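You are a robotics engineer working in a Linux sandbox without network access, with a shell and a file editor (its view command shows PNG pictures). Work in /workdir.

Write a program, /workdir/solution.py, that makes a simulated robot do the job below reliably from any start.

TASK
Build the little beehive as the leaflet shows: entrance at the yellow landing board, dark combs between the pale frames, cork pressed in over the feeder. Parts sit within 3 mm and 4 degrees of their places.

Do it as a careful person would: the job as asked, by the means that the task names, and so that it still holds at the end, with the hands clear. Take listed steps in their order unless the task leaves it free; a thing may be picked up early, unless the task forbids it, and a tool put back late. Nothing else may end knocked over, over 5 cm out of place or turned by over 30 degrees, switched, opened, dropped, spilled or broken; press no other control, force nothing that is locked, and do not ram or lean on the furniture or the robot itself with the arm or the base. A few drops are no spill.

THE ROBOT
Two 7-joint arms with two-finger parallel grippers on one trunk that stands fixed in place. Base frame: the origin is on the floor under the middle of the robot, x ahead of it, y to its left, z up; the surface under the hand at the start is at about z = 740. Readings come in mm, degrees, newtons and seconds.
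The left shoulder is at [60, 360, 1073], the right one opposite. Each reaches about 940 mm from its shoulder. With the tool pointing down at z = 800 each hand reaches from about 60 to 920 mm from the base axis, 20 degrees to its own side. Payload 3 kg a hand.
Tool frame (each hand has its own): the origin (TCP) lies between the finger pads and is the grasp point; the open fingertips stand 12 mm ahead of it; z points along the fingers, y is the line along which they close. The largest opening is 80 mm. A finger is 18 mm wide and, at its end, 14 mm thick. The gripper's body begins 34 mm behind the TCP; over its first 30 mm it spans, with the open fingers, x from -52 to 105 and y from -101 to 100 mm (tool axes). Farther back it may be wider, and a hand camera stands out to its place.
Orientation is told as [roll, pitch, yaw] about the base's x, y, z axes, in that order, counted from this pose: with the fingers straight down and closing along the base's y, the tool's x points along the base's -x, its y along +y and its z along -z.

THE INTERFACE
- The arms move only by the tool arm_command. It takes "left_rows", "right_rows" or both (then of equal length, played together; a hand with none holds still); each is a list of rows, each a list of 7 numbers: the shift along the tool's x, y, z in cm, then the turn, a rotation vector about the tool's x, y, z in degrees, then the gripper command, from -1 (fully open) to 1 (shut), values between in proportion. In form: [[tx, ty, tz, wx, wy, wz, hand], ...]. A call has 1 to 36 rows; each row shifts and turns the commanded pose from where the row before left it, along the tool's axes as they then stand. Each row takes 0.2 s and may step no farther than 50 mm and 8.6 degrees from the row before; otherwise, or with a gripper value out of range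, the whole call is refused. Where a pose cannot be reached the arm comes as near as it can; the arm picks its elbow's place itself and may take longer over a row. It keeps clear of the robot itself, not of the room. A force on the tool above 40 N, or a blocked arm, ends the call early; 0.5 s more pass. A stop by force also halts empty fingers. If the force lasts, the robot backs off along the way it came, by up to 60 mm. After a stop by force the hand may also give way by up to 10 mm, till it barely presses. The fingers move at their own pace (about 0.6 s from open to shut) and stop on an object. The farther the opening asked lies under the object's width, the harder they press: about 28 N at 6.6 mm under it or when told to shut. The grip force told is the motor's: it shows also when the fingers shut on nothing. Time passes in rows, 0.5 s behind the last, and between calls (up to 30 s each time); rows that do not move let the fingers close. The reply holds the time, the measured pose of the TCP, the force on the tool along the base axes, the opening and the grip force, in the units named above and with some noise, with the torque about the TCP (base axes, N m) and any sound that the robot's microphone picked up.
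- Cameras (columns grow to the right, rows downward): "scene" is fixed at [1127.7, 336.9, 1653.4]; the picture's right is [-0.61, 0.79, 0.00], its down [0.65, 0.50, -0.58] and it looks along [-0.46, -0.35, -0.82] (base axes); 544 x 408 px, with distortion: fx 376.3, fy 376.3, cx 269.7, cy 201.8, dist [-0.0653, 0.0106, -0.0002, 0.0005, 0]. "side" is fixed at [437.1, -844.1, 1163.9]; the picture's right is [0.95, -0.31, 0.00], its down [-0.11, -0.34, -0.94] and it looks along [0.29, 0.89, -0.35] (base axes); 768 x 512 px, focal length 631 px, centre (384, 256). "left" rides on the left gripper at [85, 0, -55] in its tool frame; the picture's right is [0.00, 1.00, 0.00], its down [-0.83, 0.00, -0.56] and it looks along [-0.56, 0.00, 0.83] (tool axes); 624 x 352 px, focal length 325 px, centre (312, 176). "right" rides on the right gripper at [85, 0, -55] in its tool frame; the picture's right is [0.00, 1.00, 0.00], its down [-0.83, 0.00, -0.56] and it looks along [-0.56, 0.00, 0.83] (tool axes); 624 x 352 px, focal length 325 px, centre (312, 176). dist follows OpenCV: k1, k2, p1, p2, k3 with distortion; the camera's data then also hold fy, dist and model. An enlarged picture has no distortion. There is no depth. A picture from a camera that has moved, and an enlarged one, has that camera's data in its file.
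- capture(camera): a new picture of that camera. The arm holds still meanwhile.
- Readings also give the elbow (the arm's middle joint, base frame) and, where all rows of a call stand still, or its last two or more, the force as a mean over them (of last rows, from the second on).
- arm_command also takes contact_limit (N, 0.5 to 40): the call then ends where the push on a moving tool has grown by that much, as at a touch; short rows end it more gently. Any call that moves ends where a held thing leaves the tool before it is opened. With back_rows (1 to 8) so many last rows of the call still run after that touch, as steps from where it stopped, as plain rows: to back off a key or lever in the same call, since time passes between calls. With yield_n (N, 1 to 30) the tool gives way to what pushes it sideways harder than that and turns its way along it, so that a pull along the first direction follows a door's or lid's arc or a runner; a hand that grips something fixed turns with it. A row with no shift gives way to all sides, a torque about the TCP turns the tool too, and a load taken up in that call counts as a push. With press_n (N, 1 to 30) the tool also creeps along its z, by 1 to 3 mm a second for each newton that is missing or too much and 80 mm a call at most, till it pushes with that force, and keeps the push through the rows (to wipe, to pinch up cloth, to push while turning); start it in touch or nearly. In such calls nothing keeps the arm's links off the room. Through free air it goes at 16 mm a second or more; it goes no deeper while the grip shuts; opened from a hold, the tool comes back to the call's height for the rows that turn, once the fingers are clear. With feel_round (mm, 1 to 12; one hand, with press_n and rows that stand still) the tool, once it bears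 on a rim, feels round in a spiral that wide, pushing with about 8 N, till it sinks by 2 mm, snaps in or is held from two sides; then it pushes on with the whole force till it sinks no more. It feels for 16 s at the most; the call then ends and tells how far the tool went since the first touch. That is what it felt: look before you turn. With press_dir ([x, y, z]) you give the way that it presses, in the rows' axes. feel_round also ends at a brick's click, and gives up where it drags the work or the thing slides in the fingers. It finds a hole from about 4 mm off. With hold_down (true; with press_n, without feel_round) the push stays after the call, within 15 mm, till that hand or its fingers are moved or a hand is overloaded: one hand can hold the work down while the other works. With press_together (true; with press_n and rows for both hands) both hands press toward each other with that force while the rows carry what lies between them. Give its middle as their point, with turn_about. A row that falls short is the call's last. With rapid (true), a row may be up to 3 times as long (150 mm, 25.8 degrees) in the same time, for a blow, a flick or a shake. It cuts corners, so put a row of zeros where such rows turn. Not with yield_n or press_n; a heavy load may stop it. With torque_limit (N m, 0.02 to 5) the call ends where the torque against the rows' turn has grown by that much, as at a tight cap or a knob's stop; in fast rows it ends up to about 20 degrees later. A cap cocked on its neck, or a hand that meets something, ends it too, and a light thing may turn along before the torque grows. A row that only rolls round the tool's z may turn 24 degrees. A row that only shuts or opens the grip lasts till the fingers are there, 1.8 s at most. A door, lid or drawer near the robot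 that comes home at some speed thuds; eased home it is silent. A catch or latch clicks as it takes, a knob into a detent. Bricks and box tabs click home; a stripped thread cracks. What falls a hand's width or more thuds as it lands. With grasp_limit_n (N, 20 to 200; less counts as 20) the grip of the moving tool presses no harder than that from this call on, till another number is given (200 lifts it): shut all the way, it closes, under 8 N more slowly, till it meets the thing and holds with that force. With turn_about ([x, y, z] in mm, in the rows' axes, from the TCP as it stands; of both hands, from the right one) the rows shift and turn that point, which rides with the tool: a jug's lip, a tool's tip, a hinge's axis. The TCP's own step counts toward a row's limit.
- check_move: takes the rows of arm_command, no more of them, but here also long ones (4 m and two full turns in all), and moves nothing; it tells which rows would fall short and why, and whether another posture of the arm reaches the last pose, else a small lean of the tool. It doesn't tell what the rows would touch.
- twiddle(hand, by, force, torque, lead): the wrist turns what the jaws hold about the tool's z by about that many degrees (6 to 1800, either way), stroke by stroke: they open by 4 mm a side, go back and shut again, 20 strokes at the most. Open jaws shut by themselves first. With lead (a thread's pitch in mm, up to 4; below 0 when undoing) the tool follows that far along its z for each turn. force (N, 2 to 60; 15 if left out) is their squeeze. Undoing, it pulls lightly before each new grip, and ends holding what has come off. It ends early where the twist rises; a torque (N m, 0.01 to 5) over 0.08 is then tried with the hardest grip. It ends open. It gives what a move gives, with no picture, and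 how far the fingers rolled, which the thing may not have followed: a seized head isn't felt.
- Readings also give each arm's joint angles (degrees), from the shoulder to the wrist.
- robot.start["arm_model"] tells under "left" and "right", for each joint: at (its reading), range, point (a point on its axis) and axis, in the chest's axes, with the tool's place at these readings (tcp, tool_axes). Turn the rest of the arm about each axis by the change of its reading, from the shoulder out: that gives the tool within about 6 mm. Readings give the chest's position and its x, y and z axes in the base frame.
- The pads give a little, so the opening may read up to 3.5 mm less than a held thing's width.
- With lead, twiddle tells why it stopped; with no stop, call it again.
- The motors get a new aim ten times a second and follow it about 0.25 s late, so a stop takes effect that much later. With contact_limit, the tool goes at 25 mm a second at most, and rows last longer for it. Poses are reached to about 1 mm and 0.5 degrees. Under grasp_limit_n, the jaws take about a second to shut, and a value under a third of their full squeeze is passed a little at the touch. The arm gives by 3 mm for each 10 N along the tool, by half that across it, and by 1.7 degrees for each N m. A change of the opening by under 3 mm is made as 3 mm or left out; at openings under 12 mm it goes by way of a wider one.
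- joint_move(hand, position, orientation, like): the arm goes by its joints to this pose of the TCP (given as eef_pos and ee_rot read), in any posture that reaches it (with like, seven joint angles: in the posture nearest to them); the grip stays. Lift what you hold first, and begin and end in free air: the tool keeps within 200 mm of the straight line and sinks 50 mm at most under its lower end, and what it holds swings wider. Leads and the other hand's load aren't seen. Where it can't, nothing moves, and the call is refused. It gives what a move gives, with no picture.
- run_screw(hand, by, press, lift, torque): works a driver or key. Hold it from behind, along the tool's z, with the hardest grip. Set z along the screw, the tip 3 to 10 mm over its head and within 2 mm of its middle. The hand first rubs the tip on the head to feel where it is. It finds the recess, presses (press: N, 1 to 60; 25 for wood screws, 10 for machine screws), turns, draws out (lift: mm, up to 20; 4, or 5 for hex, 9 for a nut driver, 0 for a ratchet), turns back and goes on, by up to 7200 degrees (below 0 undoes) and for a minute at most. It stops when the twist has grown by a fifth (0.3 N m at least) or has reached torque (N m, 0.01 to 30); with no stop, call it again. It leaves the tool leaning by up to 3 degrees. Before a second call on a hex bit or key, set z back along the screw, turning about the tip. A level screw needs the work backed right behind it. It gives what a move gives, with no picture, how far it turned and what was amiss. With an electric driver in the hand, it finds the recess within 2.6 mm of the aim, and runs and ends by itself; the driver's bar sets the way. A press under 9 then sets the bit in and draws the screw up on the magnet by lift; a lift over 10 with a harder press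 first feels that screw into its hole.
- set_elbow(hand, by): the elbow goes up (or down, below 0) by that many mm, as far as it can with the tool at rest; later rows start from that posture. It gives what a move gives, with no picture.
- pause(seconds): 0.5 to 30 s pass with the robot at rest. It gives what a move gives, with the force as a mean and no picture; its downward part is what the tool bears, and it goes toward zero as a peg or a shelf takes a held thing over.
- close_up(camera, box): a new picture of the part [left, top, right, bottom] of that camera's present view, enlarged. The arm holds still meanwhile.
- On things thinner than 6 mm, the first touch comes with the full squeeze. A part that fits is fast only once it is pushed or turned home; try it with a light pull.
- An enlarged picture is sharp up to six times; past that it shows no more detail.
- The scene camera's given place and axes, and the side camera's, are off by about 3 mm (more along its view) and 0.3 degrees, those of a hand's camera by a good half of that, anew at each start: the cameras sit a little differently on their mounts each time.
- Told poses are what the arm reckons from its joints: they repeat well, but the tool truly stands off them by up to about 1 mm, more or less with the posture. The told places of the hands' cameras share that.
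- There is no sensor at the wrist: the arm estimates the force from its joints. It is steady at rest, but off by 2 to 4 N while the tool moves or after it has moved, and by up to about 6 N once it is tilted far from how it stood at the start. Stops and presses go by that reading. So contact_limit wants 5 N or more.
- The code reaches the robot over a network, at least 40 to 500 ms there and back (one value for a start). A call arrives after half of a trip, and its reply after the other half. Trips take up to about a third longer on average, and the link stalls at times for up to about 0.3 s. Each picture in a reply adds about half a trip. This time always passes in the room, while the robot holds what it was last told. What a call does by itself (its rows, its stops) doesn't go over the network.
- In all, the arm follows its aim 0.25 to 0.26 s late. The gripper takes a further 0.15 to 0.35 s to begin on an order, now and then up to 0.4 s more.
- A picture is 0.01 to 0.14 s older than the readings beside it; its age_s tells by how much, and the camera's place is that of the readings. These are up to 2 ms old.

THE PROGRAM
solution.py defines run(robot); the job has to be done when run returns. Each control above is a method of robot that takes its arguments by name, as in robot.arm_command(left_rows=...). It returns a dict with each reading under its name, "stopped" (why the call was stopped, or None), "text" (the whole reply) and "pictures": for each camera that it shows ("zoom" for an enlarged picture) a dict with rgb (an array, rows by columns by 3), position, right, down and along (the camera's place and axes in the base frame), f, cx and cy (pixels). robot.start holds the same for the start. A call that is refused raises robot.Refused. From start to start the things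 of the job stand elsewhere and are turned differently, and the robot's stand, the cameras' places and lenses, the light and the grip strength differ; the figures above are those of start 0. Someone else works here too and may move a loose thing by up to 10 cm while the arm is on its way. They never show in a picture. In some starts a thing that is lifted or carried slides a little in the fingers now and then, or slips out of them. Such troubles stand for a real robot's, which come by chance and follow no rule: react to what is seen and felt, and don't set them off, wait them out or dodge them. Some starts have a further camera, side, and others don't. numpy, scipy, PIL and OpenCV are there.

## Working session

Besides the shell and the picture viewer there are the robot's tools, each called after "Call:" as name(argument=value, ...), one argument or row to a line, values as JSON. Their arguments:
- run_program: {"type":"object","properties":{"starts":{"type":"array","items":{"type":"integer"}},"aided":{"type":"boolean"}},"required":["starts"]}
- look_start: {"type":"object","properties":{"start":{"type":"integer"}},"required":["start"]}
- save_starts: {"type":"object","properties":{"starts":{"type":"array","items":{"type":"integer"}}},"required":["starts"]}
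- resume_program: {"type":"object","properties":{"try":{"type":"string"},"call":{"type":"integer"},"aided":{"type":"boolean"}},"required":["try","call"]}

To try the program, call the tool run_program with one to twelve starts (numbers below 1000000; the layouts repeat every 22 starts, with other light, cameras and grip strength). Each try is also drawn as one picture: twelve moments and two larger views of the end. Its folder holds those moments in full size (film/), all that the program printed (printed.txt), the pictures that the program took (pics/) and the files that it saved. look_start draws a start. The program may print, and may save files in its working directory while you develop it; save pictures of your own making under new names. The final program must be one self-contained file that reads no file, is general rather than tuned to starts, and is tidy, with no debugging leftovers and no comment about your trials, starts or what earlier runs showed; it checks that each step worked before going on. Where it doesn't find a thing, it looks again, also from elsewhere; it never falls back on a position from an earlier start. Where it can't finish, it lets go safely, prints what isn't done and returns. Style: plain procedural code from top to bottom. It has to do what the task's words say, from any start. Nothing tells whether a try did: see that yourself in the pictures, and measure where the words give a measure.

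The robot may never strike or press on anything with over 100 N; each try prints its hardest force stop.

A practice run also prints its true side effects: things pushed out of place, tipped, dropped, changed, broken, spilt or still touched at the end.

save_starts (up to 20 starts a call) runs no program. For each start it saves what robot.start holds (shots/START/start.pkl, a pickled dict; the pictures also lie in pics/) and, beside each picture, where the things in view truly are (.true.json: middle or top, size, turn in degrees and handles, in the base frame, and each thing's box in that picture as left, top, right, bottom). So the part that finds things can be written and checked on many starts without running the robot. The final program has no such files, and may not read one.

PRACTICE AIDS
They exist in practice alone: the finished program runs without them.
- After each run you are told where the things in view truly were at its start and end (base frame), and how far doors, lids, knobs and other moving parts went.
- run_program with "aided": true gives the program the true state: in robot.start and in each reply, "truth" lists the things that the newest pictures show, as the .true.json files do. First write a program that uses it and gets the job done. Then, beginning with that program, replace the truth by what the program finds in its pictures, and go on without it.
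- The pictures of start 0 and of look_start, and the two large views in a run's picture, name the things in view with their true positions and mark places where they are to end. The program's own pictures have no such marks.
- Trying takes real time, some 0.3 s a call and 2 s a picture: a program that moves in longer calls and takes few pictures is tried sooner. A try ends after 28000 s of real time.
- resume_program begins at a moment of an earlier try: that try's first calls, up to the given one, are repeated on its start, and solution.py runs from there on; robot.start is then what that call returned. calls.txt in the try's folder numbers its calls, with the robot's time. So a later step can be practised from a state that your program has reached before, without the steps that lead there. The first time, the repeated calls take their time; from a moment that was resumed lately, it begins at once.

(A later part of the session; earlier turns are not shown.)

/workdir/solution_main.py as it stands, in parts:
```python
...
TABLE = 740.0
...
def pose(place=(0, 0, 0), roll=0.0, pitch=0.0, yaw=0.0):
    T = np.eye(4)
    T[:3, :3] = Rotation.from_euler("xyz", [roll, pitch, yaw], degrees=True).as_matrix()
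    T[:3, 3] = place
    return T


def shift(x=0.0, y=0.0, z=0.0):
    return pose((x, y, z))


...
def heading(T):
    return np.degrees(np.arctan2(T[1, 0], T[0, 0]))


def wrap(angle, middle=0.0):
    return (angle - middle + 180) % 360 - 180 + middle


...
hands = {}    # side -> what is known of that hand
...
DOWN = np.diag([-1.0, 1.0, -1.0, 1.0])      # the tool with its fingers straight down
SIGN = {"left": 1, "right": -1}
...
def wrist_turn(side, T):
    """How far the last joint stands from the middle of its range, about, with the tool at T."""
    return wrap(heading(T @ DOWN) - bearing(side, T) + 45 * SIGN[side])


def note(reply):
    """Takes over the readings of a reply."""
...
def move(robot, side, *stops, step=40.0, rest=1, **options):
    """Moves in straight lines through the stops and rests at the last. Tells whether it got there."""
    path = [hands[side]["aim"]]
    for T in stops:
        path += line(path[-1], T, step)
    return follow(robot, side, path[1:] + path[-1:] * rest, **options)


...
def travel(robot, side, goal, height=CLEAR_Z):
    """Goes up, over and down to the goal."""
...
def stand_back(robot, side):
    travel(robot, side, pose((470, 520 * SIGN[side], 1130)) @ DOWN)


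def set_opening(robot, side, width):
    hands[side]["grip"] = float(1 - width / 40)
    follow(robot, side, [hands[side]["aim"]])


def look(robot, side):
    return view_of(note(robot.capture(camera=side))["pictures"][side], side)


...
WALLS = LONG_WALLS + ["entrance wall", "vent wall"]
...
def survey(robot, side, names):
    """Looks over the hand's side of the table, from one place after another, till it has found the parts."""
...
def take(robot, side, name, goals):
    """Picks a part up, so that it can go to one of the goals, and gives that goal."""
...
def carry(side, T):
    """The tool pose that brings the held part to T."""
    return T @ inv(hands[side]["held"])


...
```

Call:
run_program(
  starts=[52,53,54,55,56,57,58,59,60,61,62,63],
)

```text
start 52: the program ran to its end; ended at 689 s after 372 calls; force stops 0; side effects: none; picture: runs/019_start52/film.png
truly, at the start (base frame, mm): hive floor middle [852.0, -2.0, 802.0], turned -107.0 degrees; long wall middle [810.0, 332.0, 802.0], turned 119.0 degrees; long wall middle [856.0, 358.0, 802.0], turned 119.0 degrees; entrance wall middle [723.0, 283.0, 802.0], turned -61.0 degrees; vent wall middle [768.0, 309.0, 802.0], turned -61.0 degrees; foundation frame middle [621.0, -425.0, 794.0], turned -2.0 degrees; comb frame middle [626.0, -275.0, 794.0], turned -2.0 degrees; comb frame middle [627.0, -225.0, 794.0], turned -2.0 degrees; foundation frame middle [623.0, -375.0, 794.0], turned -2.0 degrees; frame feeder middle [624.0, -325.0, 794.0], turned -2.0 degrees; inner cover middle [637.0, 26.0, 757.0], turned -91.0 degrees; hive roof middle [844.0, -294.0, 780.0], turned -88.0 degrees; cork middle [591.0, 227.0, 752.0], turned -106.0 degrees; slotted stand middle [624.0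, -325.0, 754.0], turned -2.0 degrees; slotted stand middle [791.0, 321.0, 754.0], turned -61.0 degrees
truly, at the end (base frame, mm): hive floor middle [669.0, 27.0, 802.0], turned -100.0 degrees; long wall middle [604.0, 19.0, 812.0], turned -100.0 degrees; long wall middle [728.0, -2.0, 812.0], turned 80.0 degrees; entrance wall middle [682.0, 103.0, 812.0], turned -10.0 degrees; vent wall middle [649.0, -86.0, 812.0], turned -10.0 degrees; foundation frame middle [677.0, 71.0, 812.0], turned -10.0 degrees; comb frame middle [667.0, 9.0, 812.0], turned -10.0 degrees; comb frame middle [672.0, 39.0, 812.0], turned -10.0 degrees; foundation frame middle [660.0, -23.0, 812.0], turned -10.0 degrees; frame feeder middle [655.0, -54.0, 812.0], turned -10.0 degrees; inner cover middle [666.0, 10.0, 876.0], turned -100.0 degrees; hive roof middle [844.0, -294.0, 780.0], turned -88.0 degrees; cork middle [591.0, 227.0, 752.0], turned -106.0 degrees
-520.3 1129.5    0.    -0.2    0.2] err [ 0.  -0.3  0.5 -0.  -0.2 -0.2] F [-1.   1.2  1.1] w 80.0

start 53: the program ran to its end; ended at 242 s after 111 calls; force stops 0; side effects: none; picture: runs/019_start53/film.png
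truly, at the start (base frame, mm): hive floor middle [857.0, -12.0, 802.0], turned -88.0 degrees; long wall middle [768.0, 295.0, 802.0], turned 90.0 degrees; long wall middle [820.0, 294.0, 802.0], turned 90.0 degrees; entrance wall middle [668.0, 296.0, 802.0], turned -90.0 degrees; vent wall middle [720.0, 295.0, 802.0], turned -90.0 degrees; foundation frame middle [622.0, -418.0, 794.0], turned -4.0 degrees; comb frame middle [631.0, -268.0, 794.0], turned -4.0 degrees; comb frame middle [635.0, -218.0, 794.0], turned -4.0 degrees; foundation frame middle [625.0, -368.0, 794.0], turned -4.0 degrees; frame feeder middle [628.0, -318.0, 794.0], turned -4.0 degrees; inner cover middle [645.0, -41.0, 757.0], turned -85.0 degrees; hive roof middle [821.0, -302.0, 780.0], turned -92.0 degrees; cork middle [603.0, 128.0, 752.0], turned -111.0 degrees; slotted stand middle [628.0, -318.0, 754.0], turned -4.0 degrees; slotted stand middle [746.0, 295.0, 754.0], turned -90.0 degrees
truly, at the end (base frame, mm): hive floor middle [669.0, -12.0, 802.0], turned -100.0 degrees; long wall middle [603.0, -20.0, 812.0], turned -100.0 degrees; long wall middle [757.0, 163.0, 775.0], turned 85.0 degrees; entrance wall middle [668.0, 295.0, 802.0], turned -91.0 degrees; vent wall middle [715.0, 296.0, 802.0], turned -90.0 degrees; foundation frame middle [622.0, -418.0, 794.0], turned -4.0 degrees; comb frame middle [631.0, -268.0, 794.0], turned -4.0 degrees; comb frame middle [635.0, -218.0, 794.0], turned -4.0 degrees; foundation frame middle [625.0, -368.0, 794.0], turned -4.0 degrees; frame feeder middle [628.0, -318.0, 794.0], turned -4.0 degrees; inner cover middle [699.0, 542.0, 757.0], turned -1.0 degrees; hive roof middle [821.0, -302.0, 780.0], turned -92.0 degrees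; cork middle [603.0, 128.0, 752.0], turned -111.0 degrees
-519.9 1129.6   -0.2    0.1    0.1] err [ 1.1  0.1  0.4  0.2  0.1 -0.1] F [-1.5 -0.5  0.5] w 80.0

start 54: the program ran to its end; ended at 725 s after 393 calls; force stops 0; side effects: none; picture: runs/019_start54/film.png
truly, at the start (base frame, mm): hive floor middle [848.0, 17.0, 802.0], turned -99.0 degrees; long wall middle [803.0, 276.0, 802.0], turned 92.0 degrees; long wall middle [855.0, 278.0, 802.0], turned 92.0 degrees; entrance wall middle [703.0, 272.0, 802.0], turned -88.0 degrees; vent wall middle [755.0, 274.0, 802.0], turned -88.0 degrees; foundation frame middle [630.0, -407.0, 794.0], turned 3.0 degrees; comb frame middle [622.0, -257.0, 794.0], turned 3.0 degrees; comb frame middle [620.0, -207.0, 794.0], turned 3.0 degrees; foundation frame middle [627.0, -357.0, 794.0], turned 3.0 degrees; frame feeder middle [625.0, -307.0, 794.0], turned 3.0 degrees; inner cover middle [631.0, -29.0, 757.0], turned -90.0 degrees; hive roof middle [840.0, -326.0, 780.0], turned -95.0 degrees; cork middle [610.0, 164.0, 752.0], turned -70.0 degrees; slotted stand middle [625.0, -307.0, 754.0], turned 3.0 degrees; slotted stand middle [781.0, 275.0, 754.0], turned -88.0 degrees
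truly, at the end (base frame, mm): hive floor middle [667.0, -3.0, 802.0], turned -100.0 degrees; long wall middle [602.0, -11.0, 812.0], turned -100.0 degrees; long wall middle [726.0, -32.0, 812.0], turned 80.0 degrees; entrance wall middle [681.0, 73.0, 812.0], turned -10.0 degrees; vent wall middle [648.0, -116.0, 812.0], turned -10.0 degrees; foundation frame middle [675.0, 42.0, 812.0], turned -10.0 degrees; comb frame middle [669.0, 9.0, 812.0], turned -10.0 degrees; comb frame middle [664.0, -22.0, 812.0], turned -10.0 degrees; foundation frame middle [659.0, -53.0, 812.0], turned -10.0 degrees; frame feeder middle [654.0, -84.0, 812.0], turned -10.0 degrees; inner cover middle [664.0, -20.0, 876.0], turned -100.0 degrees; hive roof middle [664.0, -21.0, 893.0], turned -100.0 degrees; cork middle [653.0, -84.0, 873.0], turned -36.0 degrees
-519.1 1130.5   -0.2    0.2   -0.2] err [ 0.5  0.9 -0.5  0.2  0.2  0.2] F [-0.1 -0.8  2. ] w 27.7

start 55: the program ran to its end; ended at 470 s after 255 calls; force stops 0; side effects: none; picture: runs/019_start55/film.png
truly, at the start (base frame, mm): hive floor middle [876.0, -15.0, 802.0], turned -84.0 degrees; long wall middle [794.0, 270.0, 802.0], turned 78.0 degrees; long wall middle [845.0, 259.0, 802.0], turned 78.0 degrees; entrance wall middle [695.0, 290.0, 802.0], turned -102.0 degrees; vent wall middle [746.0, 280.0, 802.0], turned -102.0 degrees; foundation frame middle [620.0, -439.0, 794.0], turned -7.0 degrees; comb frame middle [639.0, -291.0, 794.0], turned -7.0 degrees; comb frame middle [645.0, -241.0, 794.0], turned -7.0 degrees; foundation frame middle [626.0, -390.0, 794.0], turned -7.0 degrees; frame feeder middle [632.0, -340.0, 794.0], turned -7.0 degrees; inner cover middle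 [644.0, 9.0, 757.0], turned -93.0 degrees; hive roof middle [838.0, -332.0, 780.0], turned -90.0 degrees; cork middle [628.0, 254.0, 752.0], turned -81.0 degrees; slotted stand middle [632.0, -340.0, 754.0], turned -7.0 degrees
truly, at the end (base frame, mm): hive floor middle [674.0, 28.0, 802.0], turned -100.0 degrees; long wall middle [609.0, 20.0, 812.0], turned -100.0 degrees; long wall middle [732.0, -1.0, 812.0], turned 80.0 degrees; entrance wall middle [687.0, 103.0, 812.0], turned -10.0 degrees; vent wall middle [654.0, -86.0, 812.0], turned -10.0 degrees; foundation frame middle [620.0, -439.0, 794.0], turned -7.0 degrees; comb frame middle [671.0, 9.0, 812.0], turned -10.0 degrees; comb frame middle [657.0, -200.0, 785.0], turned -6.0 degrees; foundation frame middle [626.0, -390.0, 794.0], turned -7.0 degrees; frame feeder middle [659.0, -53.0, 812.0], turned -10.0 degrees; inner cover middle [659.0, 541.0, 757.0], turned -89.0 degrees; hive roof middle [838.0, -332.0, 780.0], turned -90.0 degrees; cork middle [628.0, 254.0, 752.0], turned -81.0 degrees
468.6 -519.7 1129.4   -0.1    0.    -0.1] err [1.4 0.3 0.6 0.1 0.  0.1] F [-0.9  1.5 -0.4] w 32.0

start 56: the program ran to its end; ended at 717 s after 378 calls; force stops 0; side effects: none; picture: runs/019_start56/film.png
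truly, at the start (base frame, mm): hive floor middle [858.0, -7.0, 802.0], turned -92.0 degrees; long wall middle [754.0, 282.0, 802.0], turned 93.0 degrees; long wall middle [806.0, 286.0, 802.0], turned 93.0 degrees; entrance wall middle [653.0, 276.0, 802.0], turned -87.0 degrees; vent wall middle [705.0, 279.0, 802.0], turned -87.0 degrees; foundation frame middle [612.0, -356.0, 794.0], turned -5.0 degrees; comb frame middle [623.0, -206.0, 794.0], turned -5.0 degrees; comb frame middle [627.0, -156.0, 794.0], turned -5.0 degrees; foundation frame middle [616.0, -306.0, 794.0], turned -5.0 degrees; frame feeder middle [620.0, -256.0, 794.0], turned -5.0 degrees; inner cover middle [657.0, -6.0, 757.0], turned -90.0 degrees; hive roof middle [831.0, -289.0, 780.0], turned -84.0 degrees; cork middle [594.0, 198.0, 752.0], turned -85.0 degrees; slotted stand middle [620.0, -256.0, 754.0], turned -5.0 degrees; slotted stand middle [731.0, 281.0, 754.0], turned -87.0 degrees
truly, at the end (base frame, mm): hive floor middle [672.0, 28.0, 802.0], turned -100.0 degrees; long wall middle [607.0, 19.0, 812.0], turned -100.0 degrees; long wall middle [731.0, -2.0, 812.0], turned 80.0 degrees; entrance wall middle [685.0, 104.0, 812.0], turned -10.0 degrees; vent wall middle [653.0, -86.0, 812.0], turned -10.0 degrees; foundation frame middle [663.0, -23.0, 812.0], turned -10.0 degrees; comb frame middle [675.0, 39.0, 812.0], turned -10.0 degrees; comb frame middle [670.0, 8.0, 812.0], turned -10.0 degrees; foundation frame middle [680.0, 72.0, 812.0], turned -10.0 degrees; frame feeder middle [659.0, -55.0, 812.0], turned -10.0 degrees; inner cover middle [669.0, 8.0, 876.0], turned -100.0 degrees; hive roof middle [668.0, 9.0, 893.0], turned -100.0 degrees; cork middle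 [658.0, -55.0, 873.0], turned -82.0 degrees
-520.  1128.5    0.1    0.1   -0.1] err [ 1.6  0.   1.5 -0.1  0.1  0.1] F [-1.6 -0.6  0.4] w 27.8

start 57: the program ran to its end; ended at 713 s after 385 calls; force stops 0; side effects: none; picture: runs/019_start57/film.png
truly, at the start (base frame, mm): hive floor middle [873.0, 29.0, 802.0], turned -110.0 degrees; long wall middle [773.0, 300.0, 802.0], turned 97.0 degrees; long wall middle [825.0, 306.0, 802.0], turned 97.0 degrees; entrance wall middle [673.0, 288.0, 802.0], turned -83.0 degrees; vent wall middle [725.0, 294.0, 802.0], turned -83.0 degrees; foundation frame middle [622.0, -398.0, 794.0], turned 2.0 degrees; comb frame middle [617.0, -249.0, 794.0], turned 2.0 degrees; comb frame middle [616.0, -199.0, 794.0], turned 2.0 degrees; foundation frame middle [621.0, -349.0, 794.0], turned 2.0 degrees; frame feeder middle [619.0, -299.0, 794.0], turned 2.0 degrees; inner cover middle [652.0, 47.0, 757.0], turned -93.0 degrees; hive roof middle [831.0, -307.0, 780.0], turned -102.0 degrees; cork middle [579.0, 205.0, 752.0], turned -102.0 degrees; slotted stand middle [619.0, -299.0, 754.0], turned 2.0 degrees; slotted stand middle [751.0, 297.0, 754.0], turned -83.0 degrees
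truly, at the end (base frame, mm): hive floor middle [670.0, 28.0, 802.0], turned -100.0 degrees; long wall middle [605.0, 19.0, 812.0], turned -100.0 degrees; long wall middle [728.0, -3.0, 812.0], turned 80.0 degrees; entrance wall middle [684.0, 104.0, 812.0], turned -10.0 degrees; vent wall middle [650.0, -86.0, 812.0], turned -10.0 degrees; foundation frame middle [661.0, -23.0, 812.0], turned -10.0 degrees; comb frame middle [672.0, 39.0, 812.0], turned -10.0 degrees; comb frame middle [666.0, 9.0, 812.0], turned -10.0 degrees; foundation frame middle [678.0, 71.0, 812.0], turned 170.0 degrees; frame feeder middle [655.0, -55.0, 812.0], turned -10.0 degrees; inner cover middle [668.0, 9.0, 876.0], turned -100.0 degrees; hive roof middle [666.0, 9.0, 893.0], turned -100.0 degrees; cork middle [657.0, -54.0, 873.0], turned -87.0 degrees
.8 -520.7 1129.    -0.1   -0.3   -0.1] err [ 0.2 -0.7  1.   0.1 -0.3  0.1] F [1.4 1.  0.5] w 27.7

start 58: the program ran to its end; ended at 651 s after 338 calls; force stops 0; side effects: none; picture: runs/019_start58/film.png
truly, at the start (base frame, mm): hive floor middle [831.0, 35.0, 802.0], turned -86.0 degrees; long wall middle [786.0, 274.0, 802.0], turned 88.0 degrees; long wall middle [838.0, 272.0, 802.0], turned 88.0 degrees; entrance wall middle [686.0, 278.0, 802.0], turned -92.0 degrees; vent wall middle [738.0, 276.0, 802.0], turned -92.0 degrees; foundation frame middle [636.0, -357.0, 794.0], turned 5.0 degrees; comb frame middle [622.0, -208.0, 794.0], turned 5.0 degrees; comb frame middle [617.0, -158.0, 794.0], turned 5.0 degrees; foundation frame middle [631.0, -308.0, 794.0], turned 5.0 degrees; frame feeder middle [627.0, -258.0, 794.0], turned 5.0 degrees; inner cover middle [636.0, 31.0, 757.0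], turned -88.0 degrees; hive roof middle [844.0, -245.0, 780.0], turned -89.0 degrees; cork middle [563.0, 195.0, 752.0], turned -90.0 degrees; slotted stand middle [764.0, 275.0, 754.0], turned -92.0 degrees; slotted stand middle [627.0, -258.0, 754.0], turned 5.0 degrees
truly, at the end (base frame, mm): hive floor middle [671.0, 42.0, 802.0], turned -100.0 degrees; long wall middle [606.0, 34.0, 812.0], turned -100.0 degrees; long wall middle [730.0, 13.0, 812.0], turned 80.0 degrees; entrance wall middle [684.0, 118.0, 812.0], turned -10.0 degrees; vent wall middle [652.0, -71.0, 812.0], turned -10.0 degrees; foundation frame middle [663.0, -8.0, 812.0], turned -10.0 degrees; comb frame middle [673.0, 54.0, 812.0], turned -10.0 degrees; comb frame middle [668.0, 24.0, 812.0], turned -10.0 degrees; foundation frame middle [679.0, 87.0, 812.0], turned 170.0 degrees; frame feeder middle [658.0, -40.0, 812.0], turned -10.0 degrees; inner cover middle [669.0, 24.0, 876.0], turned -100.0 degrees; hive roof middle [844.0, -245.0, 780.0], turned -89.0 degrees; cork middle [563.0, 195.0, 752.0], turned -90.0 degrees
.3 -520.9 1128.8    0.    -0.1    0.1] err [-1.3 -0.9  1.2 -0.  -0.1 -0.1] F [0.4 0.4 1.2] w 80.0

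start 59: the program ran to its end; ended at 817 s after 394 calls; force stops 0; side effects: none; picture: runs/019_start59/film.png
truly, at the start (base frame, mm): hive floor middle [835.0, 33.0, 802.0], turned -97.0 degrees; long wall middle [810.0, 290.0, 802.0], turned 105.0 degrees; long wall middle [860.0, 303.0, 802.0], turned 105.0 degrees; entrance wall middle [713.0, 263.0, 802.0], turned -75.0 degrees; vent wall middle [763.0, 277.0, 802.0], turned -75.0 degrees; foundation frame middle [639.0, -435.0, 794.0], turned -2.0 degrees; comb frame middle [645.0, -285.0, 794.0], turned -2.0 degrees; comb frame middle [647.0, -235.0, 794.0], turned -2.0 degrees; foundation frame middle [641.0, -385.0, 794.0], turned -2.0 degrees; frame feeder middle [643.0, -335.0, 794.0], turned -2.0 degrees; inner cover middle [642.0, 48.0, 757.0], turned -87.0 degrees; hive roof middle [859.0, -260.0, 780.0], turned -87.0 degrees; cork middle [614.0, 207.0, 752.0], turned -93.0 degrees; slotted stand middle [643.0, -335.0, 754.0], turned -2.0 degrees; slotted stand middle [788.0, 284.0, 754.0], turned -75.0 degrees
truly, at the end (base frame, mm): hive floor middle [668.0, 27.0, 802.0], turned -100.0 degrees; long wall middle [603.0, 18.0, 812.0], turned -100.0 degrees; long wall middle [727.0, -3.0, 812.0], turned 80.0 degrees; entrance wall middle [681.0, 103.0, 812.0], turned -10.0 degrees; vent wall middle [649.0, -87.0, 812.0], turned -10.0 degrees; foundation frame middle [676.0, 71.0, 812.0], turned -10.0 degrees; comb frame middle [665.0, 8.0, 812.0], turned -10.0 degrees; comb frame middle [670.0, 38.0, 812.0], turned -10.0 degrees; foundation frame middle [660.0, -24.0, 812.0], turned -10.0 degrees; frame feeder middle [655.0, -56.0, 812.0], turned -10.0 degrees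; inner cover middle [666.0, 8.0, 876.0], turned -100.0 degrees; hive roof middle [665.0, 8.0, 893.0], turned -100.0 degrees; cork middle [655.0, -55.0, 873.0], turned -65.0 degrees
-520.1 1130.     0.1    0.     0. ] err [ 0.4 -0.1  0.  -0.1  0.   0. ] F [ 0.5  0.3 -0.7] w 27.7

start 60: the program ran to its end; ended at 612 s after 295 calls; force stops 0; side effects: none; picture: runs/019_start60/film.png
truly, at the start (base frame, mm): hive floor middle [859.0, -12.0, 802.0], turned -80.0 degrees; long wall middle [773.0, 308.0, 802.0], turned 94.0 degrees; long wall middle [825.0, 311.0, 802.0], turned 94.0 degrees; entrance wall middle [673.0, 301.0, 802.0], turned -86.0 degrees; vent wall middle [725.0, 305.0, 802.0], turned -86.0 degrees; foundation frame middle [630.0, -403.0, 794.0], turned -5.0 degrees; comb frame middle [643.0, -254.0, 794.0], turned -5.0 degrees; comb frame middle [648.0, -204.0, 794.0], turned -5.0 degrees; foundation frame middle [634.0, -354.0, 794.0], turned -5.0 degrees; frame feeder middle [639.0, -304.0, 794.0], turned -5.0 degrees; inner cover middle [652.0, -11.0, 757.0], turned -87.0 degrees; hive roof middle [820.0, -290.0, 780.0], turned -90.0 degrees; cork middle [575.0, 202.0, 752.0], turned -68.0 degrees; slotted stand middle [751.0, 306.0, 754.0], turned -86.0 degrees; slotted stand middle [639.0, -304.0, 754.0], turned -5.0 degrees
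truly, at the end (base frame, mm): hive floor middle [670.0, 31.0, 802.0], turned -100.0 degrees; long wall middle [605.0, 23.0, 812.0], turned -100.0 degrees; long wall middle [729.0, 1.0, 812.0], turned 80.0 degrees; entrance wall middle [683.0, 106.0, 812.0], turned -10.0 degrees; vent wall middle [650.0, -83.0, 812.0], turned -10.0 degrees; foundation frame middle [662.0, -20.0, 812.0], turned -10.0 degrees; comb frame middle [673.0, 43.0, 812.0], turned -10.0 degrees; comb frame middle [668.0, 13.0, 812.0], turned -10.0 degrees; foundation frame middle [714.0, 195.0, 758.0], turned 171.0 degrees; frame feeder middle [656.0, -50.0, 812.0], turned -10.0 degrees; inner cover middle [701.0, 559.0, 757.0], turned 1.0 degrees; hive roof middle [820.0, -290.0, 780.0], turned -90.0 degrees; cork middle [575.0, 202.0, 752.0], turned -68.0 degrees
-519.3 1130.5    0.1    0.    -0.2] err [ 0.   0.7 -0.5 -0.1 -0.   0.2] F [ 1.1 -2.1 -0.1] w 31.9

start 61: the program ran to its end; ended at 683 s after 391 calls; force stops 1, the hardest at 40 N; side effects: none; picture: runs/019_start61/film.png
truly, at the start (base frame, mm): hive floor middle [875.0, 1.0, 802.0], turned -78.0 degrees; long wall middle [773.0, 293.0, 802.0], turned 78.0 degrees; long wall middle [824.0, 282.0, 802.0], turned 78.0 degrees; entrance wall middle [675.0, 315.0, 802.0], turned -102.0 degrees; vent wall middle [726.0, 304.0, 802.0], turned -102.0 degrees; foundation frame middle [628.0, -394.0, 794.0], turned -1.0 degrees; comb frame middle [632.0, -244.0, 794.0], turned -1.0 degrees; comb frame middle [633.0, -194.0, 794.0], turned -1.0 degrees; foundation frame middle [629.0, -344.0, 794.0], turned -1.0 degrees; frame feeder middle [630.0, -294.0, 794.0], turned -1.0 degrees; inner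 cover middle [646.0, -12.0, 757.0], turned -79.0 degrees; hive roof middle [823.0, -331.0, 780.0], turned -90.0 degrees; cork middle [656.0, 182.0, 752.0], turned -98.0 degrees; slotted stand middle [630.0, -294.0, 754.0], turned -1.0 degrees; slotted stand middle [751.0, 298.0, 754.0], turned -102.0 degrees
truly, at the end (base frame, mm): hive floor middle [667.0, -2.0, 802.0], turned -100.0 degrees; long wall middle [602.0, -10.0, 812.0], turned -100.0 degrees; long wall middle [726.0, -32.0, 812.0], turned 80.0 degrees; entrance wall middle [681.0, 73.0, 812.0], turned -10.0 degrees; vent wall middle [647.0, -115.0, 812.0], turned -10.0 degrees; foundation frame middle [659.0, -52.0, 812.0], turned -10.0 degrees; comb frame middle [670.0, 10.0, 812.0], turned -10.0 degrees; comb frame middle [664.0, -20.0, 812.0], turned -10.0 degrees; foundation frame middle [675.0, 42.0, 812.0], turned -10.0 degrees; frame feeder middle [653.0, -84.0, 812.0], turned -10.0 degrees; inner cover middle [666.0, -21.0, 876.0], turned -100.0 degrees; hive roof middle [664.0, -21.0, 893.0], turned -100.0 degrees; cork middle [655.0, -84.0, 873.0], turned -65.0 degrees
-519.4 1130.     0.1   -0.1    0.2] err [ 0.1  0.6  0.  -0.1 -0.1 -0.2] F [ 0.9 -2.1  0.2] w 27.7

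start 62: the program ran to its end; ended at 681 s after 390 calls; force stops 0; side effects: none; picture: runs/019_start62/film.png
truly, at the start (base frame, mm): hive floor middle [857.0, 0.0, 802.0], turned -89.0 degrees; long wall middle [767.0, 312.0, 802.0], turned 88.0 degrees; long wall middle [819.0, 310.0, 802.0], turned 88.0 degrees; entrance wall middle [667.0, 315.0, 802.0], turned -92.0 degrees; vent wall middle [719.0, 313.0, 802.0], turned -92.0 degrees; foundation frame middle [639.0, -375.0, 794.0], turned 2.0 degrees; comb frame middle [634.0, -225.0, 794.0], turned 2.0 degrees; comb frame middle [632.0, -175.0, 794.0], turned 2.0 degrees; foundation frame middle [637.0, -325.0, 794.0], turned 2.0 degrees; frame feeder middle [635.0, -275.0, 794.0], turned 2.0 degrees; inner cover middle [664.0, 2.0, 757.0], turned -78.0 degrees; hive roof middle [812.0, -306.0, 780.0], turned -90.0 degrees; cork middle [593.0, 236.0, 752.0], turned -62.0 degrees; slotted stand middle [635.0, -275.0, 754.0], turned 2.0 degrees; slotted stand middle [745.0, 312.0, 754.0], turned -92.0 degrees
truly, at the end (base frame, mm): hive floor middle [666.0, 29.0, 802.0], turned -100.0 degrees; long wall middle [601.0, 21.0, 812.0], turned -100.0 degrees; long wall middle [724.0, 0.0, 812.0], turned 80.0 degrees; entrance wall middle [679.0, 105.0, 812.0], turned -10.0 degrees; vent wall middle [646.0, -84.0, 812.0], turned -10.0 degrees; foundation frame middle [657.0, -21.0, 812.0], turned -10.0 degrees; comb frame middle [668.0, 42.0, 812.0], turned -10.0 degrees; comb frame middle [663.0, 10.0, 812.0], turned -10.0 degrees; foundation frame middle [673.0, 74.0, 812.0], turned 170.0 degrees; frame feeder middle [651.0, -52.0, 812.0], turned -10.0 degrees; inner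 cover middle [663.0, 10.0, 876.0], turned -100.0 degrees; hive roof middle [662.0, 11.0, 893.0], turned -100.0 degrees; cork middle [652.0, -53.0, 873.0], turned -55.0 degrees
-520.5 1128.6    0.1    0.1   -0. ] err [ 0.2 -0.5  1.4 -0.1  0.1  0. ] F [-0.6 -1.3  1. ] w 27.8

start 63: the program ran to its end; ended at 662 s after 379 calls; force stops 0; side effects: none; picture: runs/019_start63/film.png
truly, at the start (base frame, mm): hive floor middle [868.0, 5.0, 802.0], turned -74.0 degrees; long wall middle [715.0, 311.0, 802.0], turned 76.0 degrees; long wall middle [765.0, 298.0, 802.0], turned 76.0 degrees; entrance wall middle [617.0, 335.0, 802.0], turned -104.0 degrees; vent wall middle [668.0, 323.0, 802.0], turned -104.0 degrees; foundation frame middle [616.0, -410.0, 794.0], turned -3.0 degrees; comb frame middle [625.0, -260.0, 794.0], turned -3.0 degrees; comb frame middle [628.0, -210.0, 794.0], turned -3.0 degrees; foundation frame middle [619.0, -360.0, 794.0], turned -3.0 degrees; frame feeder middle [622.0, -310.0, 794.0], turned -3.0 degrees; inner cover middle [646.0, -2.0, 757.0], turned -83.0 degrees; hive roof middle [828.0, -317.0, 780.0], turned -93.0 degrees; cork middle [601.0, 195.0, 752.0], turned -118.0 degrees; slotted stand middle [693.0, 316.0, 754.0], turned -104.0 degrees; slotted stand middle [622.0, -310.0, 754.0], turned -3.0 degrees
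truly, at the end (base frame, mm): hive floor middle [671.0, 27.0, 802.0], turned -100.0 degrees; long wall middle [606.0, 19.0, 812.0], turned -100.0 degrees; long wall middle [730.0, -3.0, 812.0], turned 80.0 degrees; entrance wall middle [685.0, 104.0, 812.0], turned -10.0 degrees; vent wall middle [651.0, -86.0, 812.0], turned -10.0 degrees; foundation frame middle [680.0, 72.0, 812.0], turned 170.0 degrees; comb frame middle [668.0, 9.0, 812.0], turned -10.0 degrees; comb frame middle [673.0, 39.0, 812.0], turned -10.0 degrees; foundation frame middle [663.0, -23.0, 812.0], turned -10.0 degrees; frame feeder middle [657.0, -55.0, 812.0], turned -10.0 degrees; inner cover middle [668.0, 9.0, 876.0], turned -100.0 degrees; hive roof middle [668.0, 9.0, 893.0], turned -100.0 degrees; cork middle [656.0, -54.0, 873.0], turned -101.0 degrees
.4 -519.8 1129.9    0.1    0.1   -0. ] err [-0.4  0.2  0.1 -0.1  0.1  0. ] F [0.6 0.7 1.4] w 27.8
```

```bash
cd /workdir && for s in 52 53 54 55 56 57 58 59 60 61 62 63; do echo == $s; grep "heard\|Setback\|refused\|Stopped\|left the tool\|Trace\|40 N\|locate" runs/019_start$s/printed.txt | sed 's/err \[[^]]*\]//' | cut -c1-190; done
```

```text
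== 52
  #22 t54.1 l n9 [635.6  25.9 888.8  -0.2   0.2  -1. ]  F [-3.1 -1.4  0.6] w 0.0 stopped in row 5 (left hand): the held thing left the tool; the commanded pose i
Setback: the cover slipped out of the fingers
  #156 t325.9 l n7 [768.6 307.9 939.5  -0.3   0.  -60.7]  F [-0.6 -1.8  0. ] w 0.0 stopped in row 4 (left hand): the held thing left the tool; the commanded pose i
Setback: the vent wall slipped out of the fingers
  #253 t485.2 r n7 [ 628.9 -225.8  935.5   -0.1   -0.4   -2.1]  F [-1.2  0.  -0.3] w 0.0 stopped in row 4 (right hand): the held thing left the tool; the commanded pose 
Setback: the comb 2 slipped out of the fingers
#370 locate cork [ 892.1 -462.7  740.    -0.     0.   -95.8] 0.30
Stopped: the cork is not to be found
== 53
  #22 t55.9 l n9 [644.9 -41.9 888.6   0.2   0.  -84.9]  F [ 1.5 -0.6 -0.3] w 0.0 stopped in row 5 (left hand): the held thing left the tool; the commanded pose i
Setback: the cover slipped out of the fingers
  #102 t225.2 l n15 [ 787.3  173.4 1000.5    0.3    0.2  -93.7]  F [ 0.7 -1.2  0.6] w 0.0 stopped in row 6 (left hand): the held thing left the tool; the commanded pose i heard: thud
Setback: the long wall 2 slipped out of the fingers
#107 locate long wall 2 [706.2 211.6 855.    0.1   0.   87.5] 0.24
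Stopped: the long wall 2 is not to be found
== 54
  #362 t668.1 l n6 [652.4 -83.8 896.1   0.   -0.3 -44.9]  F [-5.6  7.  28.6] w 0.0  heard: snap
== 55
  #147 t299.5 l n7 [ 746.2  280.   975.3    0.4    0.  -101.9]  F [-0.1 -0.7  0.1] w 0.0 stopped in row 6 (left hand): the held thing left the tool; the commanded pose i
Setback: the vent wall slipped out of the fingers
  #246 t451.4 r n13 [ 653.8 -148.8 1000.    -0.4    0.1   -8. ]  F [-0.9  0.6 -0.4] w 0.0 stopped in row 5 (right hand): the held thing left the tool; the commanded pose  heard: thud
Setback: the comb 2 slipped out of the fingers
#253 locate comb 2 [ 652.  -193.7  839.     0.1   -0.   171.4] 0.65
Stopped: the comb 2 is not to be found
== 56
  #350 t662.2 l n6 [659.9 -56.1 896.9   0.1  -0.2 -45.2]  F [-4.9  7.  26.9] w 0.0  heard: snap
== 57
  #354 t655.0 l n6 [656.5 -53.4 896.9   0.   -0.3 -44.9]  F [-4.   2.9 21.8] w 0.0  heard: snap
== 58
#336 locate cork [ 899.  -388.5  740.    -0.    -0.  -143.8] 0.64
Stopped: the cork is not to be found
== 59
  #361 t752.3 l n6 [656.4 -56.5 897.3   0.4  -0.3 -44.8]  F [-6.7  7.9 27.5] w 0.0  heard: snap
== 60
  #286 t590.3 r n28 [676.3  69.4 999.    0.3  -0.1 167.7]  F [ 0.9 -1.6  0.1] w 0.0 stopped in row 26 (right hand): the held thing left the tool; the commanded pose
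Setback: the pale frame 2 slipped out of the fingers
  #287 t591.5 r n2 [676.1  69.5 999.2   0.3  -0.1 167.7]  F [ 0.8 -0.8  0.8] w 0.0  heard: thud, thud
#291 locate pale frame 2 [705.9 173.7 839.    0.   -0.  107.8] 0.28
Stopped: the pale frame 2 is not to be found
== 61
  #310 t553.8 l n1 [700.2 540.5 765.1  -0.    0.2  -0.1]  F [-1.2  0.1 -2. ] w 42.1 stopped in row 1 (left hand): the force on the tool passed its limit at 40 N (th
Setback: the fingers missed the cover
  #361 t630.1 l n6 [655.3 -84.4 897.2   0.   -0.2 -45. ]  F [-7.9  6.8 24.1] w 0.0  heard: snap
== 62
  #362 t631.2 l n6 [651.9 -52.5 896.3   0.2  -0.4 -45.2]  F [-5.5  5.2 25.4] w 0.0  heard: snap
== 63
  #351 t612.3 l n6 [656.5 -53.3 897.    0.1  -0.4 -45.1]  F [-7.   6.5 25.6] w 0.0  heard: snap
```

```bash
cd /workdir && for s in 52 58; do grep -n "cork" runs/019_start$s/printed.txt | cut -c1-200; tail -12 runs/019_start$s/printed.txt | cut -c1-170 | head -10; ls runs/019_start$s/pics | tail -3; done; grep -n -B12 -A8 "40 N" runs/019_start61/printed.txt | cut -c1-200
```

```text
19:#8 find cork [ 978.4 -213.1  740.     0.    -0.   -96. ] 0.57
401:#368 confirm cork [ 978.4 -213.1  740.     0.     0.   -96. ] 0.00 0.50 [ 978.4 -213.1  740.     0.     0.   -96. ]
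402:#368 find cork None 0.00
404:#370 locate cork [ 892.1 -462.7  740.    -0.     0.   -95.8] 0.30
405:Stopped: the cork is not to be found
#366 hive right [666.6   7.6 739.9  -0.   -0.  -99.7] 0.84
#366 measure cover [-0.69 -0.4   0.6   0.1  -0.04  0.07] 0.71 each [0.92 0.92 0.   0.88] [666.3   8.  739.8  -0.   -0.  -99.7] [ 0.    0.12 -0.12 -0.01  0.01  0.01] [ 0.1
#366 seat cover 1.21
  #367 t673.1 l n25 [ 730.7  -58.4  979.7   -0.2    0.  -156.1] err [ 0.1 -0.1  0.3  0.2  0.   0.1] F [-0.9 -1.8 -0.2] w 46.0 
#368 confirm cork [ 978.4 -213.1  740.     0.     0.   -96. ] 0.00 0.50 [ 978.4 -213.1  740.     0.     0.   -96. ]
#368 find cork None 0.00
  #369 t679.3 l n26 [ 674.7  -61.6 1108.3   -0.2   -0.1   -0.4] err [-0.3 -0.1  0.7  0.2 -0.1  0.4] F [ 0.8 -1.4  0.2] w 46.0 
#370 locate cork [ 892.1 -462.7  740.    -0.     0.   -95.8] 0.30
Stopped: the cork is not to be found
  #371 t684.6 l n21 [ 468.7  519.1 1129.5    0.1    0.     0. ] err [ 1.3 -0.9  0.5 -0.1  0.   0. ] F [-1.2 -0.9  1.2] w 46.0 
414_left.png
416_left.json
416_left.png
17:#6 find cork [671.6 237.5 740.    0.   -0.   -0.1] 0.36
19:#8 find cork [673.8 317.9 740.   -0.   -0.    0.3] 0.44
21:#10 find cork [ 878.5 -415.7  740.    -0.     0.    72.2] 0.88
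364:#334 confirm cork [ 878.5 -415.7  740.     0.     0.    72.2] 0.00 0.50 [ 878.5 -415.7  740.     0.     0.    72.2]
365:#334 find cork [ 902.2 -431.   740.     0.     0.   -96. ] 0.47
367:#336 locate cork [ 899.  -388.5  740.    -0.    -0.  -143.8] 0.64
368:Stopped: the cork is not to be found
#330 seat cover 1.01
  #331 t629.7 l n5 [ 667.8   23.8 1090.7    0.     0.   -99.5] err [ 0.1  0.3 -0.7 -0.  -0.1  0. ] F [-2.1  0.8  1.4] w 46.0 
  #332 t632.8 l n0 [ 605.5 -157.3 1089.5   -0.2    0.4  -78. ] err [-0.2 -0.1  0.5  0.2  0.4  0.2] F [-1.7  0.5  1.2] w 46.0 
  #333 t635.8 l n9 [ 633.  -182.8  979.8    0.     0.   -78. ] err [ 0.4 -0.1  0.2 -0.   0.   0.2] F [-0.8  3.8  0.2] w 46.0 
#334 confirm cork [ 878.5 -415.7  740.     0.     0.    72.2] 0.00 0.50 [ 878.5 -415.7  740.     0.     0.    72.2]
#334 find cork [ 902.2 -431.   740.     0.     0.   -96. ] 0.47
  #335 t641.0 l n16 [ 572.6 -180.3 1109.1   -0.1   -0.1   -0. ] err [-0.   0.3 -0.1  0.1 -0.1  0. ] F [-0.2  2.2  0.2] w 46.0 
#336 locate cork [ 899.  -388.5  740.    -0.    -0.  -143.8] 0.64
Stopped: the cork is not to be found
  #337 t646.8 l n23 [ 469.9  519.6 1130.3   -0.1    0.     0. ] err [ 0.1 -0.4 -0.3  0.1  0.   0. ] F [-1.2  1.9  1.2] w 46.0 
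378_left.png
380_left.json
380_left.png
326-  #299 t532.7 r n1 [676.8  43.2 868.4  -0.2   0.8 -10.1] err [-1.5 -0.3 -0.6  0.2  0.1  0.1] F [ 0.8 -1.5  1. ] w 20.3 
327-  #300 t533.9 r n3 [676.3  43.3 897.4  -0.2   0.8 -10.1] err [-1.  -0.3  0.4  0.2  0.1  0.1] F [ 0.3 -3.   0.8] w 20.3 
328-  #301 t535.9 r n7 [ 676.8   43.  1009.9   -0.2    0.8  -10.1] err [-1.5 -0.5  0.1  0.2  0.1  0.1] F [ 0.6 -1.5 -0.2] w 20.3 
329-#303 hive left [664.3 -21.4 739.8   0.   -0.  -99.9] 0.92
330-#303 measure pale frame 2 [-0.54 -0.06  1.21  0.08 -0.25 -0.01] 0.76 each [0.75 0.77 0.88 0.91] [664.5 -21.2 739.9   0.   -0.  -99.9] [ 0.03  0.   -0.02 -0.   -0.01  0.  ] [-0.07  0.3  -0.14  0.03
331-#303 seat pale frame 2 1.58
332-  #304 t541.9 r n22 [ 458.1 -268.3 1157.6    0.1  -32.9   49.9] err [-0.7 -0.8  0.1 -0.   0.1  0.1] F [-2.2 -0.5  1.4] w 80.0 
333-  #305 t546.9 l n19 [700.3 539.5 979.5  -0.1   0.2  -0.1] err [ 0.5 -0.1  0.5  0.1  0.2  0.1] F [-1.1  0.3 -1.3] w 42.1 
334-#306 confirm cover [700.6 540.3 740.   -0.   -0.   -0.1] 0.97 0.97 [700.8 539.6 740.    0.    0.    0. ]
335-  #307 t549.7 l n9 [700.1 539.9 814.1  -0.1   0.2  -0.1] err [ 0.5 -0.4  0.4  0.1  0.2  0. ] F [ 0.6  2.2 -0.2] w 42.1 
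336-#308 confirm cover [700.7 540.2 740.    0.   -0.   -0.1] 0.86 0.89 [700.6 540.3 740.    0.    0.   -0.1]
337-  #309 t552.8 l n8 [700.7 540.5 764.3  -0.    0.2  -0.1] err [-0.   0.3  0.2  0.   0.2 -0. ] F [-0.3  2.  -1. ] w 42.1 
338:  #310 t553.8 l n1 [700.2 540.5 765.1  -0.    0.2  -0.1] err [ 0.5  0.3 -0.6  0.   0.2 -0. ] F [-1.2  0.1 -2. ] w 42.1 stopped in row 1 (left hand): the force on the tool passed its limit at 40 N 
339-  #311 t554.6 l n1 [700.2 540.5 764.9  -0.    0.2  -0.1] err [-0.   0.   0.2  0.   0.  -0. ] F [-0.7  0.1 -1.8] w 42.5 
340-  #312 t555.8 l n3 [700.6 539.8 813.9   0.    0.1  -0.1] err [-0.  -0.5  0.6 -0.   0.1  0. ] F [-0.1  0.  -2.2] w 42.5 
341-Setback: the fingers missed the cover
342-  #313 t559.4 l n15 [700.4 540.5 979.2   0.    0.1  -0.1] err [ 0.2  0.2  0.8 -0.   0.1  0. ] F [-0.5  1.5 -3. ] w 42.5 
343-  #314 t560.4 l n2 [701.2 540.  979.    0.    0.1  -0.1] err [-0.5 -0.2  1.   0.   0.1 -0. ] F [-1.   1.4 -2.7] w 42.5 
344-#315 confirm cover [700.8 540.1 740.    0.   -0.   -0.1] 0.96 0.98 [700.7 540.2 740.    0.    0.   -0.1]
345-  #316 t563.1 l n9 [700.9 540.5 813.4   0.    0.1  -0.1] err [-0.1  0.4  1.1  0.   0.1  0. ] F [-0.7  2.4  0.3] w 42.5 
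346-#317 confirm cover [700.8 540.3 740.    0.   -0.   -0.1] 0.86 0.89 [700.8 540.1 740.    0.    0.   -0.1]
```

```bash
cd /workdir && python3 - <<'E'
import cv2,glob,numpy as np
ims=[]
for s in (53,55,60):
    fs=sorted(glob.glob(f'runs/019_start{s}/pics/*.png'),key=lambda f:int(f.split('/')[-1].split('_')[0]))
    ims.append(np.hstack([cv2.imread(f) for f in fs[-2:]]))
fs=sorted(glob.glob(f'runs/019_start58/pics/*.png'),key=lambda f:int(f.split('/')[-1].split('_')[0])); print(fs[:9])
ims.append(np.hstack([cv2.imread(f) for f in (fs[5],fs[7])]))
cv2.imwrite('v/a.png',np.vstack(ims))
E
```

```text
['runs/019_start58/pics/000_scene.png', 'runs/019_start58/pics/000_left.png', 'runs/019_start58/pics/000_right.png', 'runs/019_start58/pics/000_side.png', 'runs/019_start58/pics/004_right.png', 'runs/019_start58/pics/008_left.png', 'runs/019_start58/pics/011_left.png', 'runs/019_start58/pics/013_left.png', 'runs/019_start58/pics/016_left.png']
```

View /workdir/v/a.png

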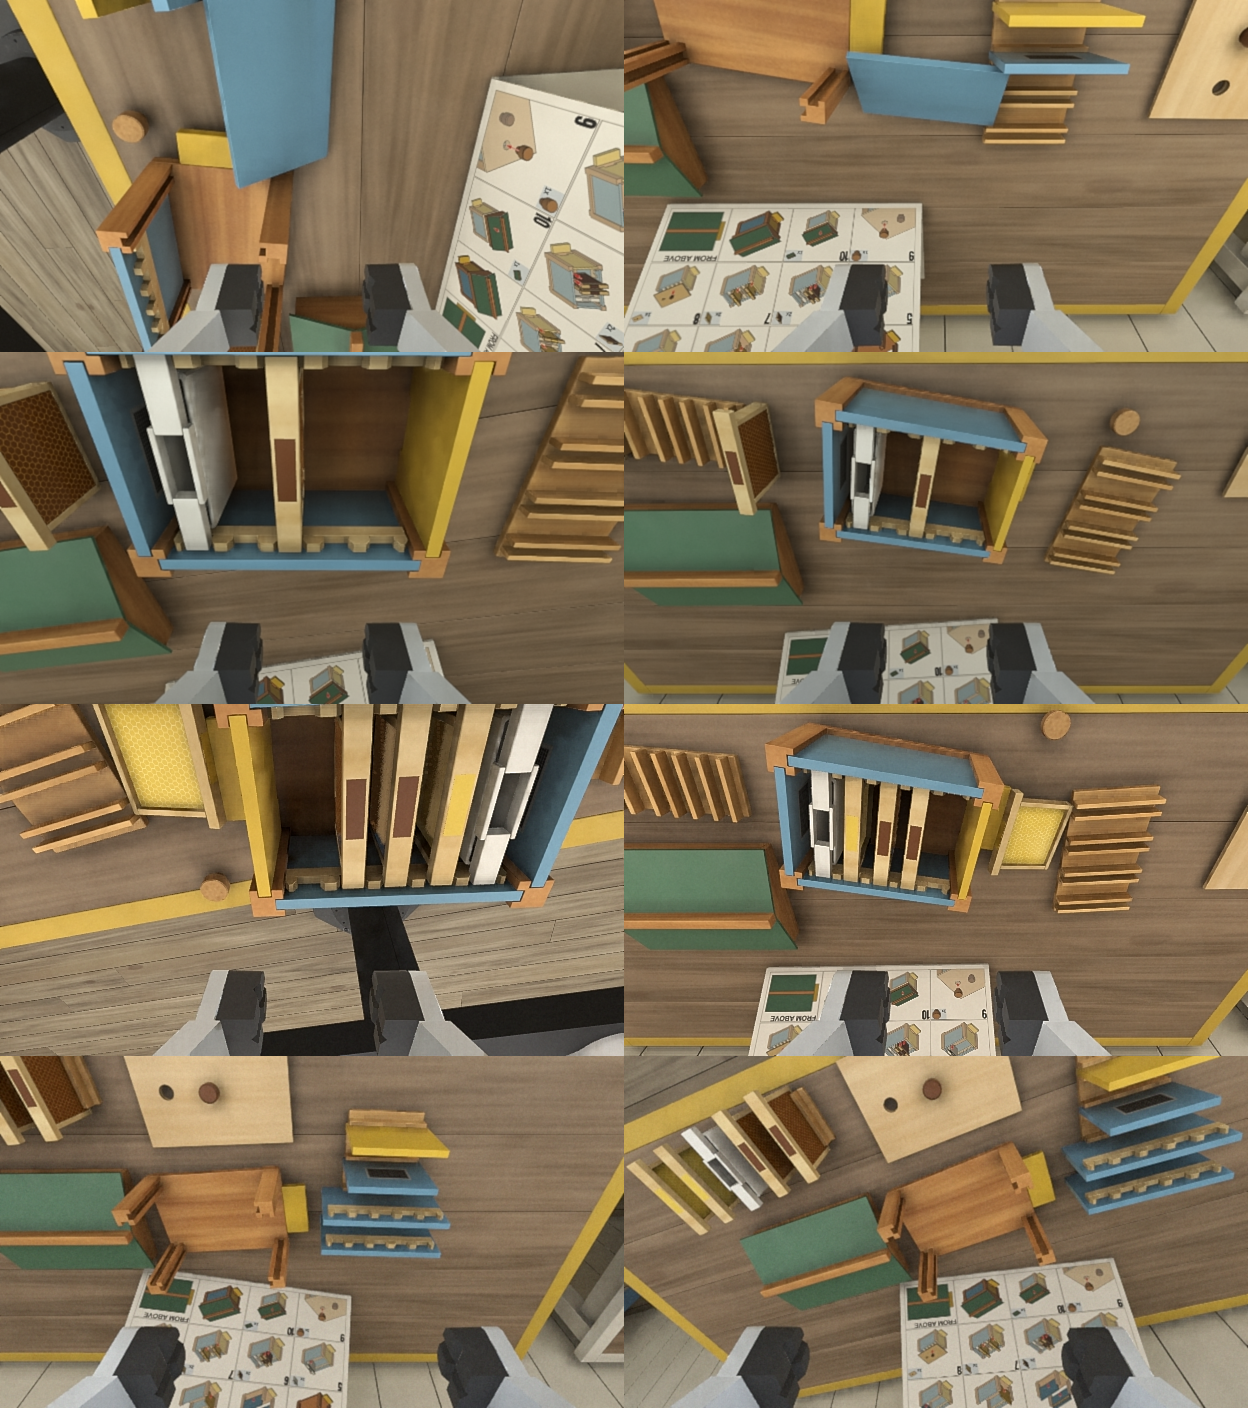

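```bash
cd /workdir && cp solution.py solution_main.py
mkdir -p exp && cat > exp/common.py <<'E'
def begin(robot):
    for side in SIGN:
        hands[side] = {"mount": np.zeros(6), "grip": -1.0, "holds": None}
    note(robot.start)
    for side, hand in hands.items():
        hand["aim"], hand["posture"] = hand["tool"], [14.0, 3.8, 4.8, 121.2, -0.4, 55.0, 19.0]
        hand["grip"] = float(np.clip(1 - hand["opening"] / 40, -1, 1))


def truth(robot, name, cam="scene"):
    r = robot.capture(camera=cam)
    t = r["truth"]
    t = t["things"] if isinstance(t, dict) else t
    out = [x for x in t if x["name"] == name]
    print("TRUTH", [{k: v for k, v in x.items() if k != "box"} for x in out])
    return out[0] if out else None
E
cat > exp/lay.py <<'E'
def _run(robot):
    begin(robot)
    stand_back(robot, "right")
    print(survey(robot, "left", WALLS))
    name = "entrance wall"
    goal = pose((700, 570, TABLE + 105), yaw=90)
    take(robot, "left", name, [goal, goal @ pose(yaw=180)])
    G = goal if abs(wrap(heading(carry("left", goal) @ DOWN))) < 100 and False else min([goal, goal @ pose(yaw=180)], key=lambda g: abs(wrist_turn("left", carry("left", g))))
    travel(robot, "left", carry("left", shift(z=2) @ G))
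    piv = np.array([700, 570, TABLE + 4])
    move(robot, "left", *[carry("left", shift(*piv) @ pose(pitch=-a) @ shift(*-piv) @ shift(z=2) @ G) for a in (10, 20, 30, 40)])
    hands["left"]["holds"] = None
    set_opening(robot, "left", 60)
    move(robot, "left", hands["left"]["aim"] @ shift(z=-60))
    travel(robot, "left", pose((640, 570, 950), yaw=0) @ DOWN)
    look(robot, "left")
    truth(robot, name, "left")
E
cat > mkexp.sh <<'E'
#!/bin/sh
cat src/[1-9]*.py exp/common.py exp/$1.py > solution.py
E
sh mkexp.sh lay
```

```text
(no output)
```

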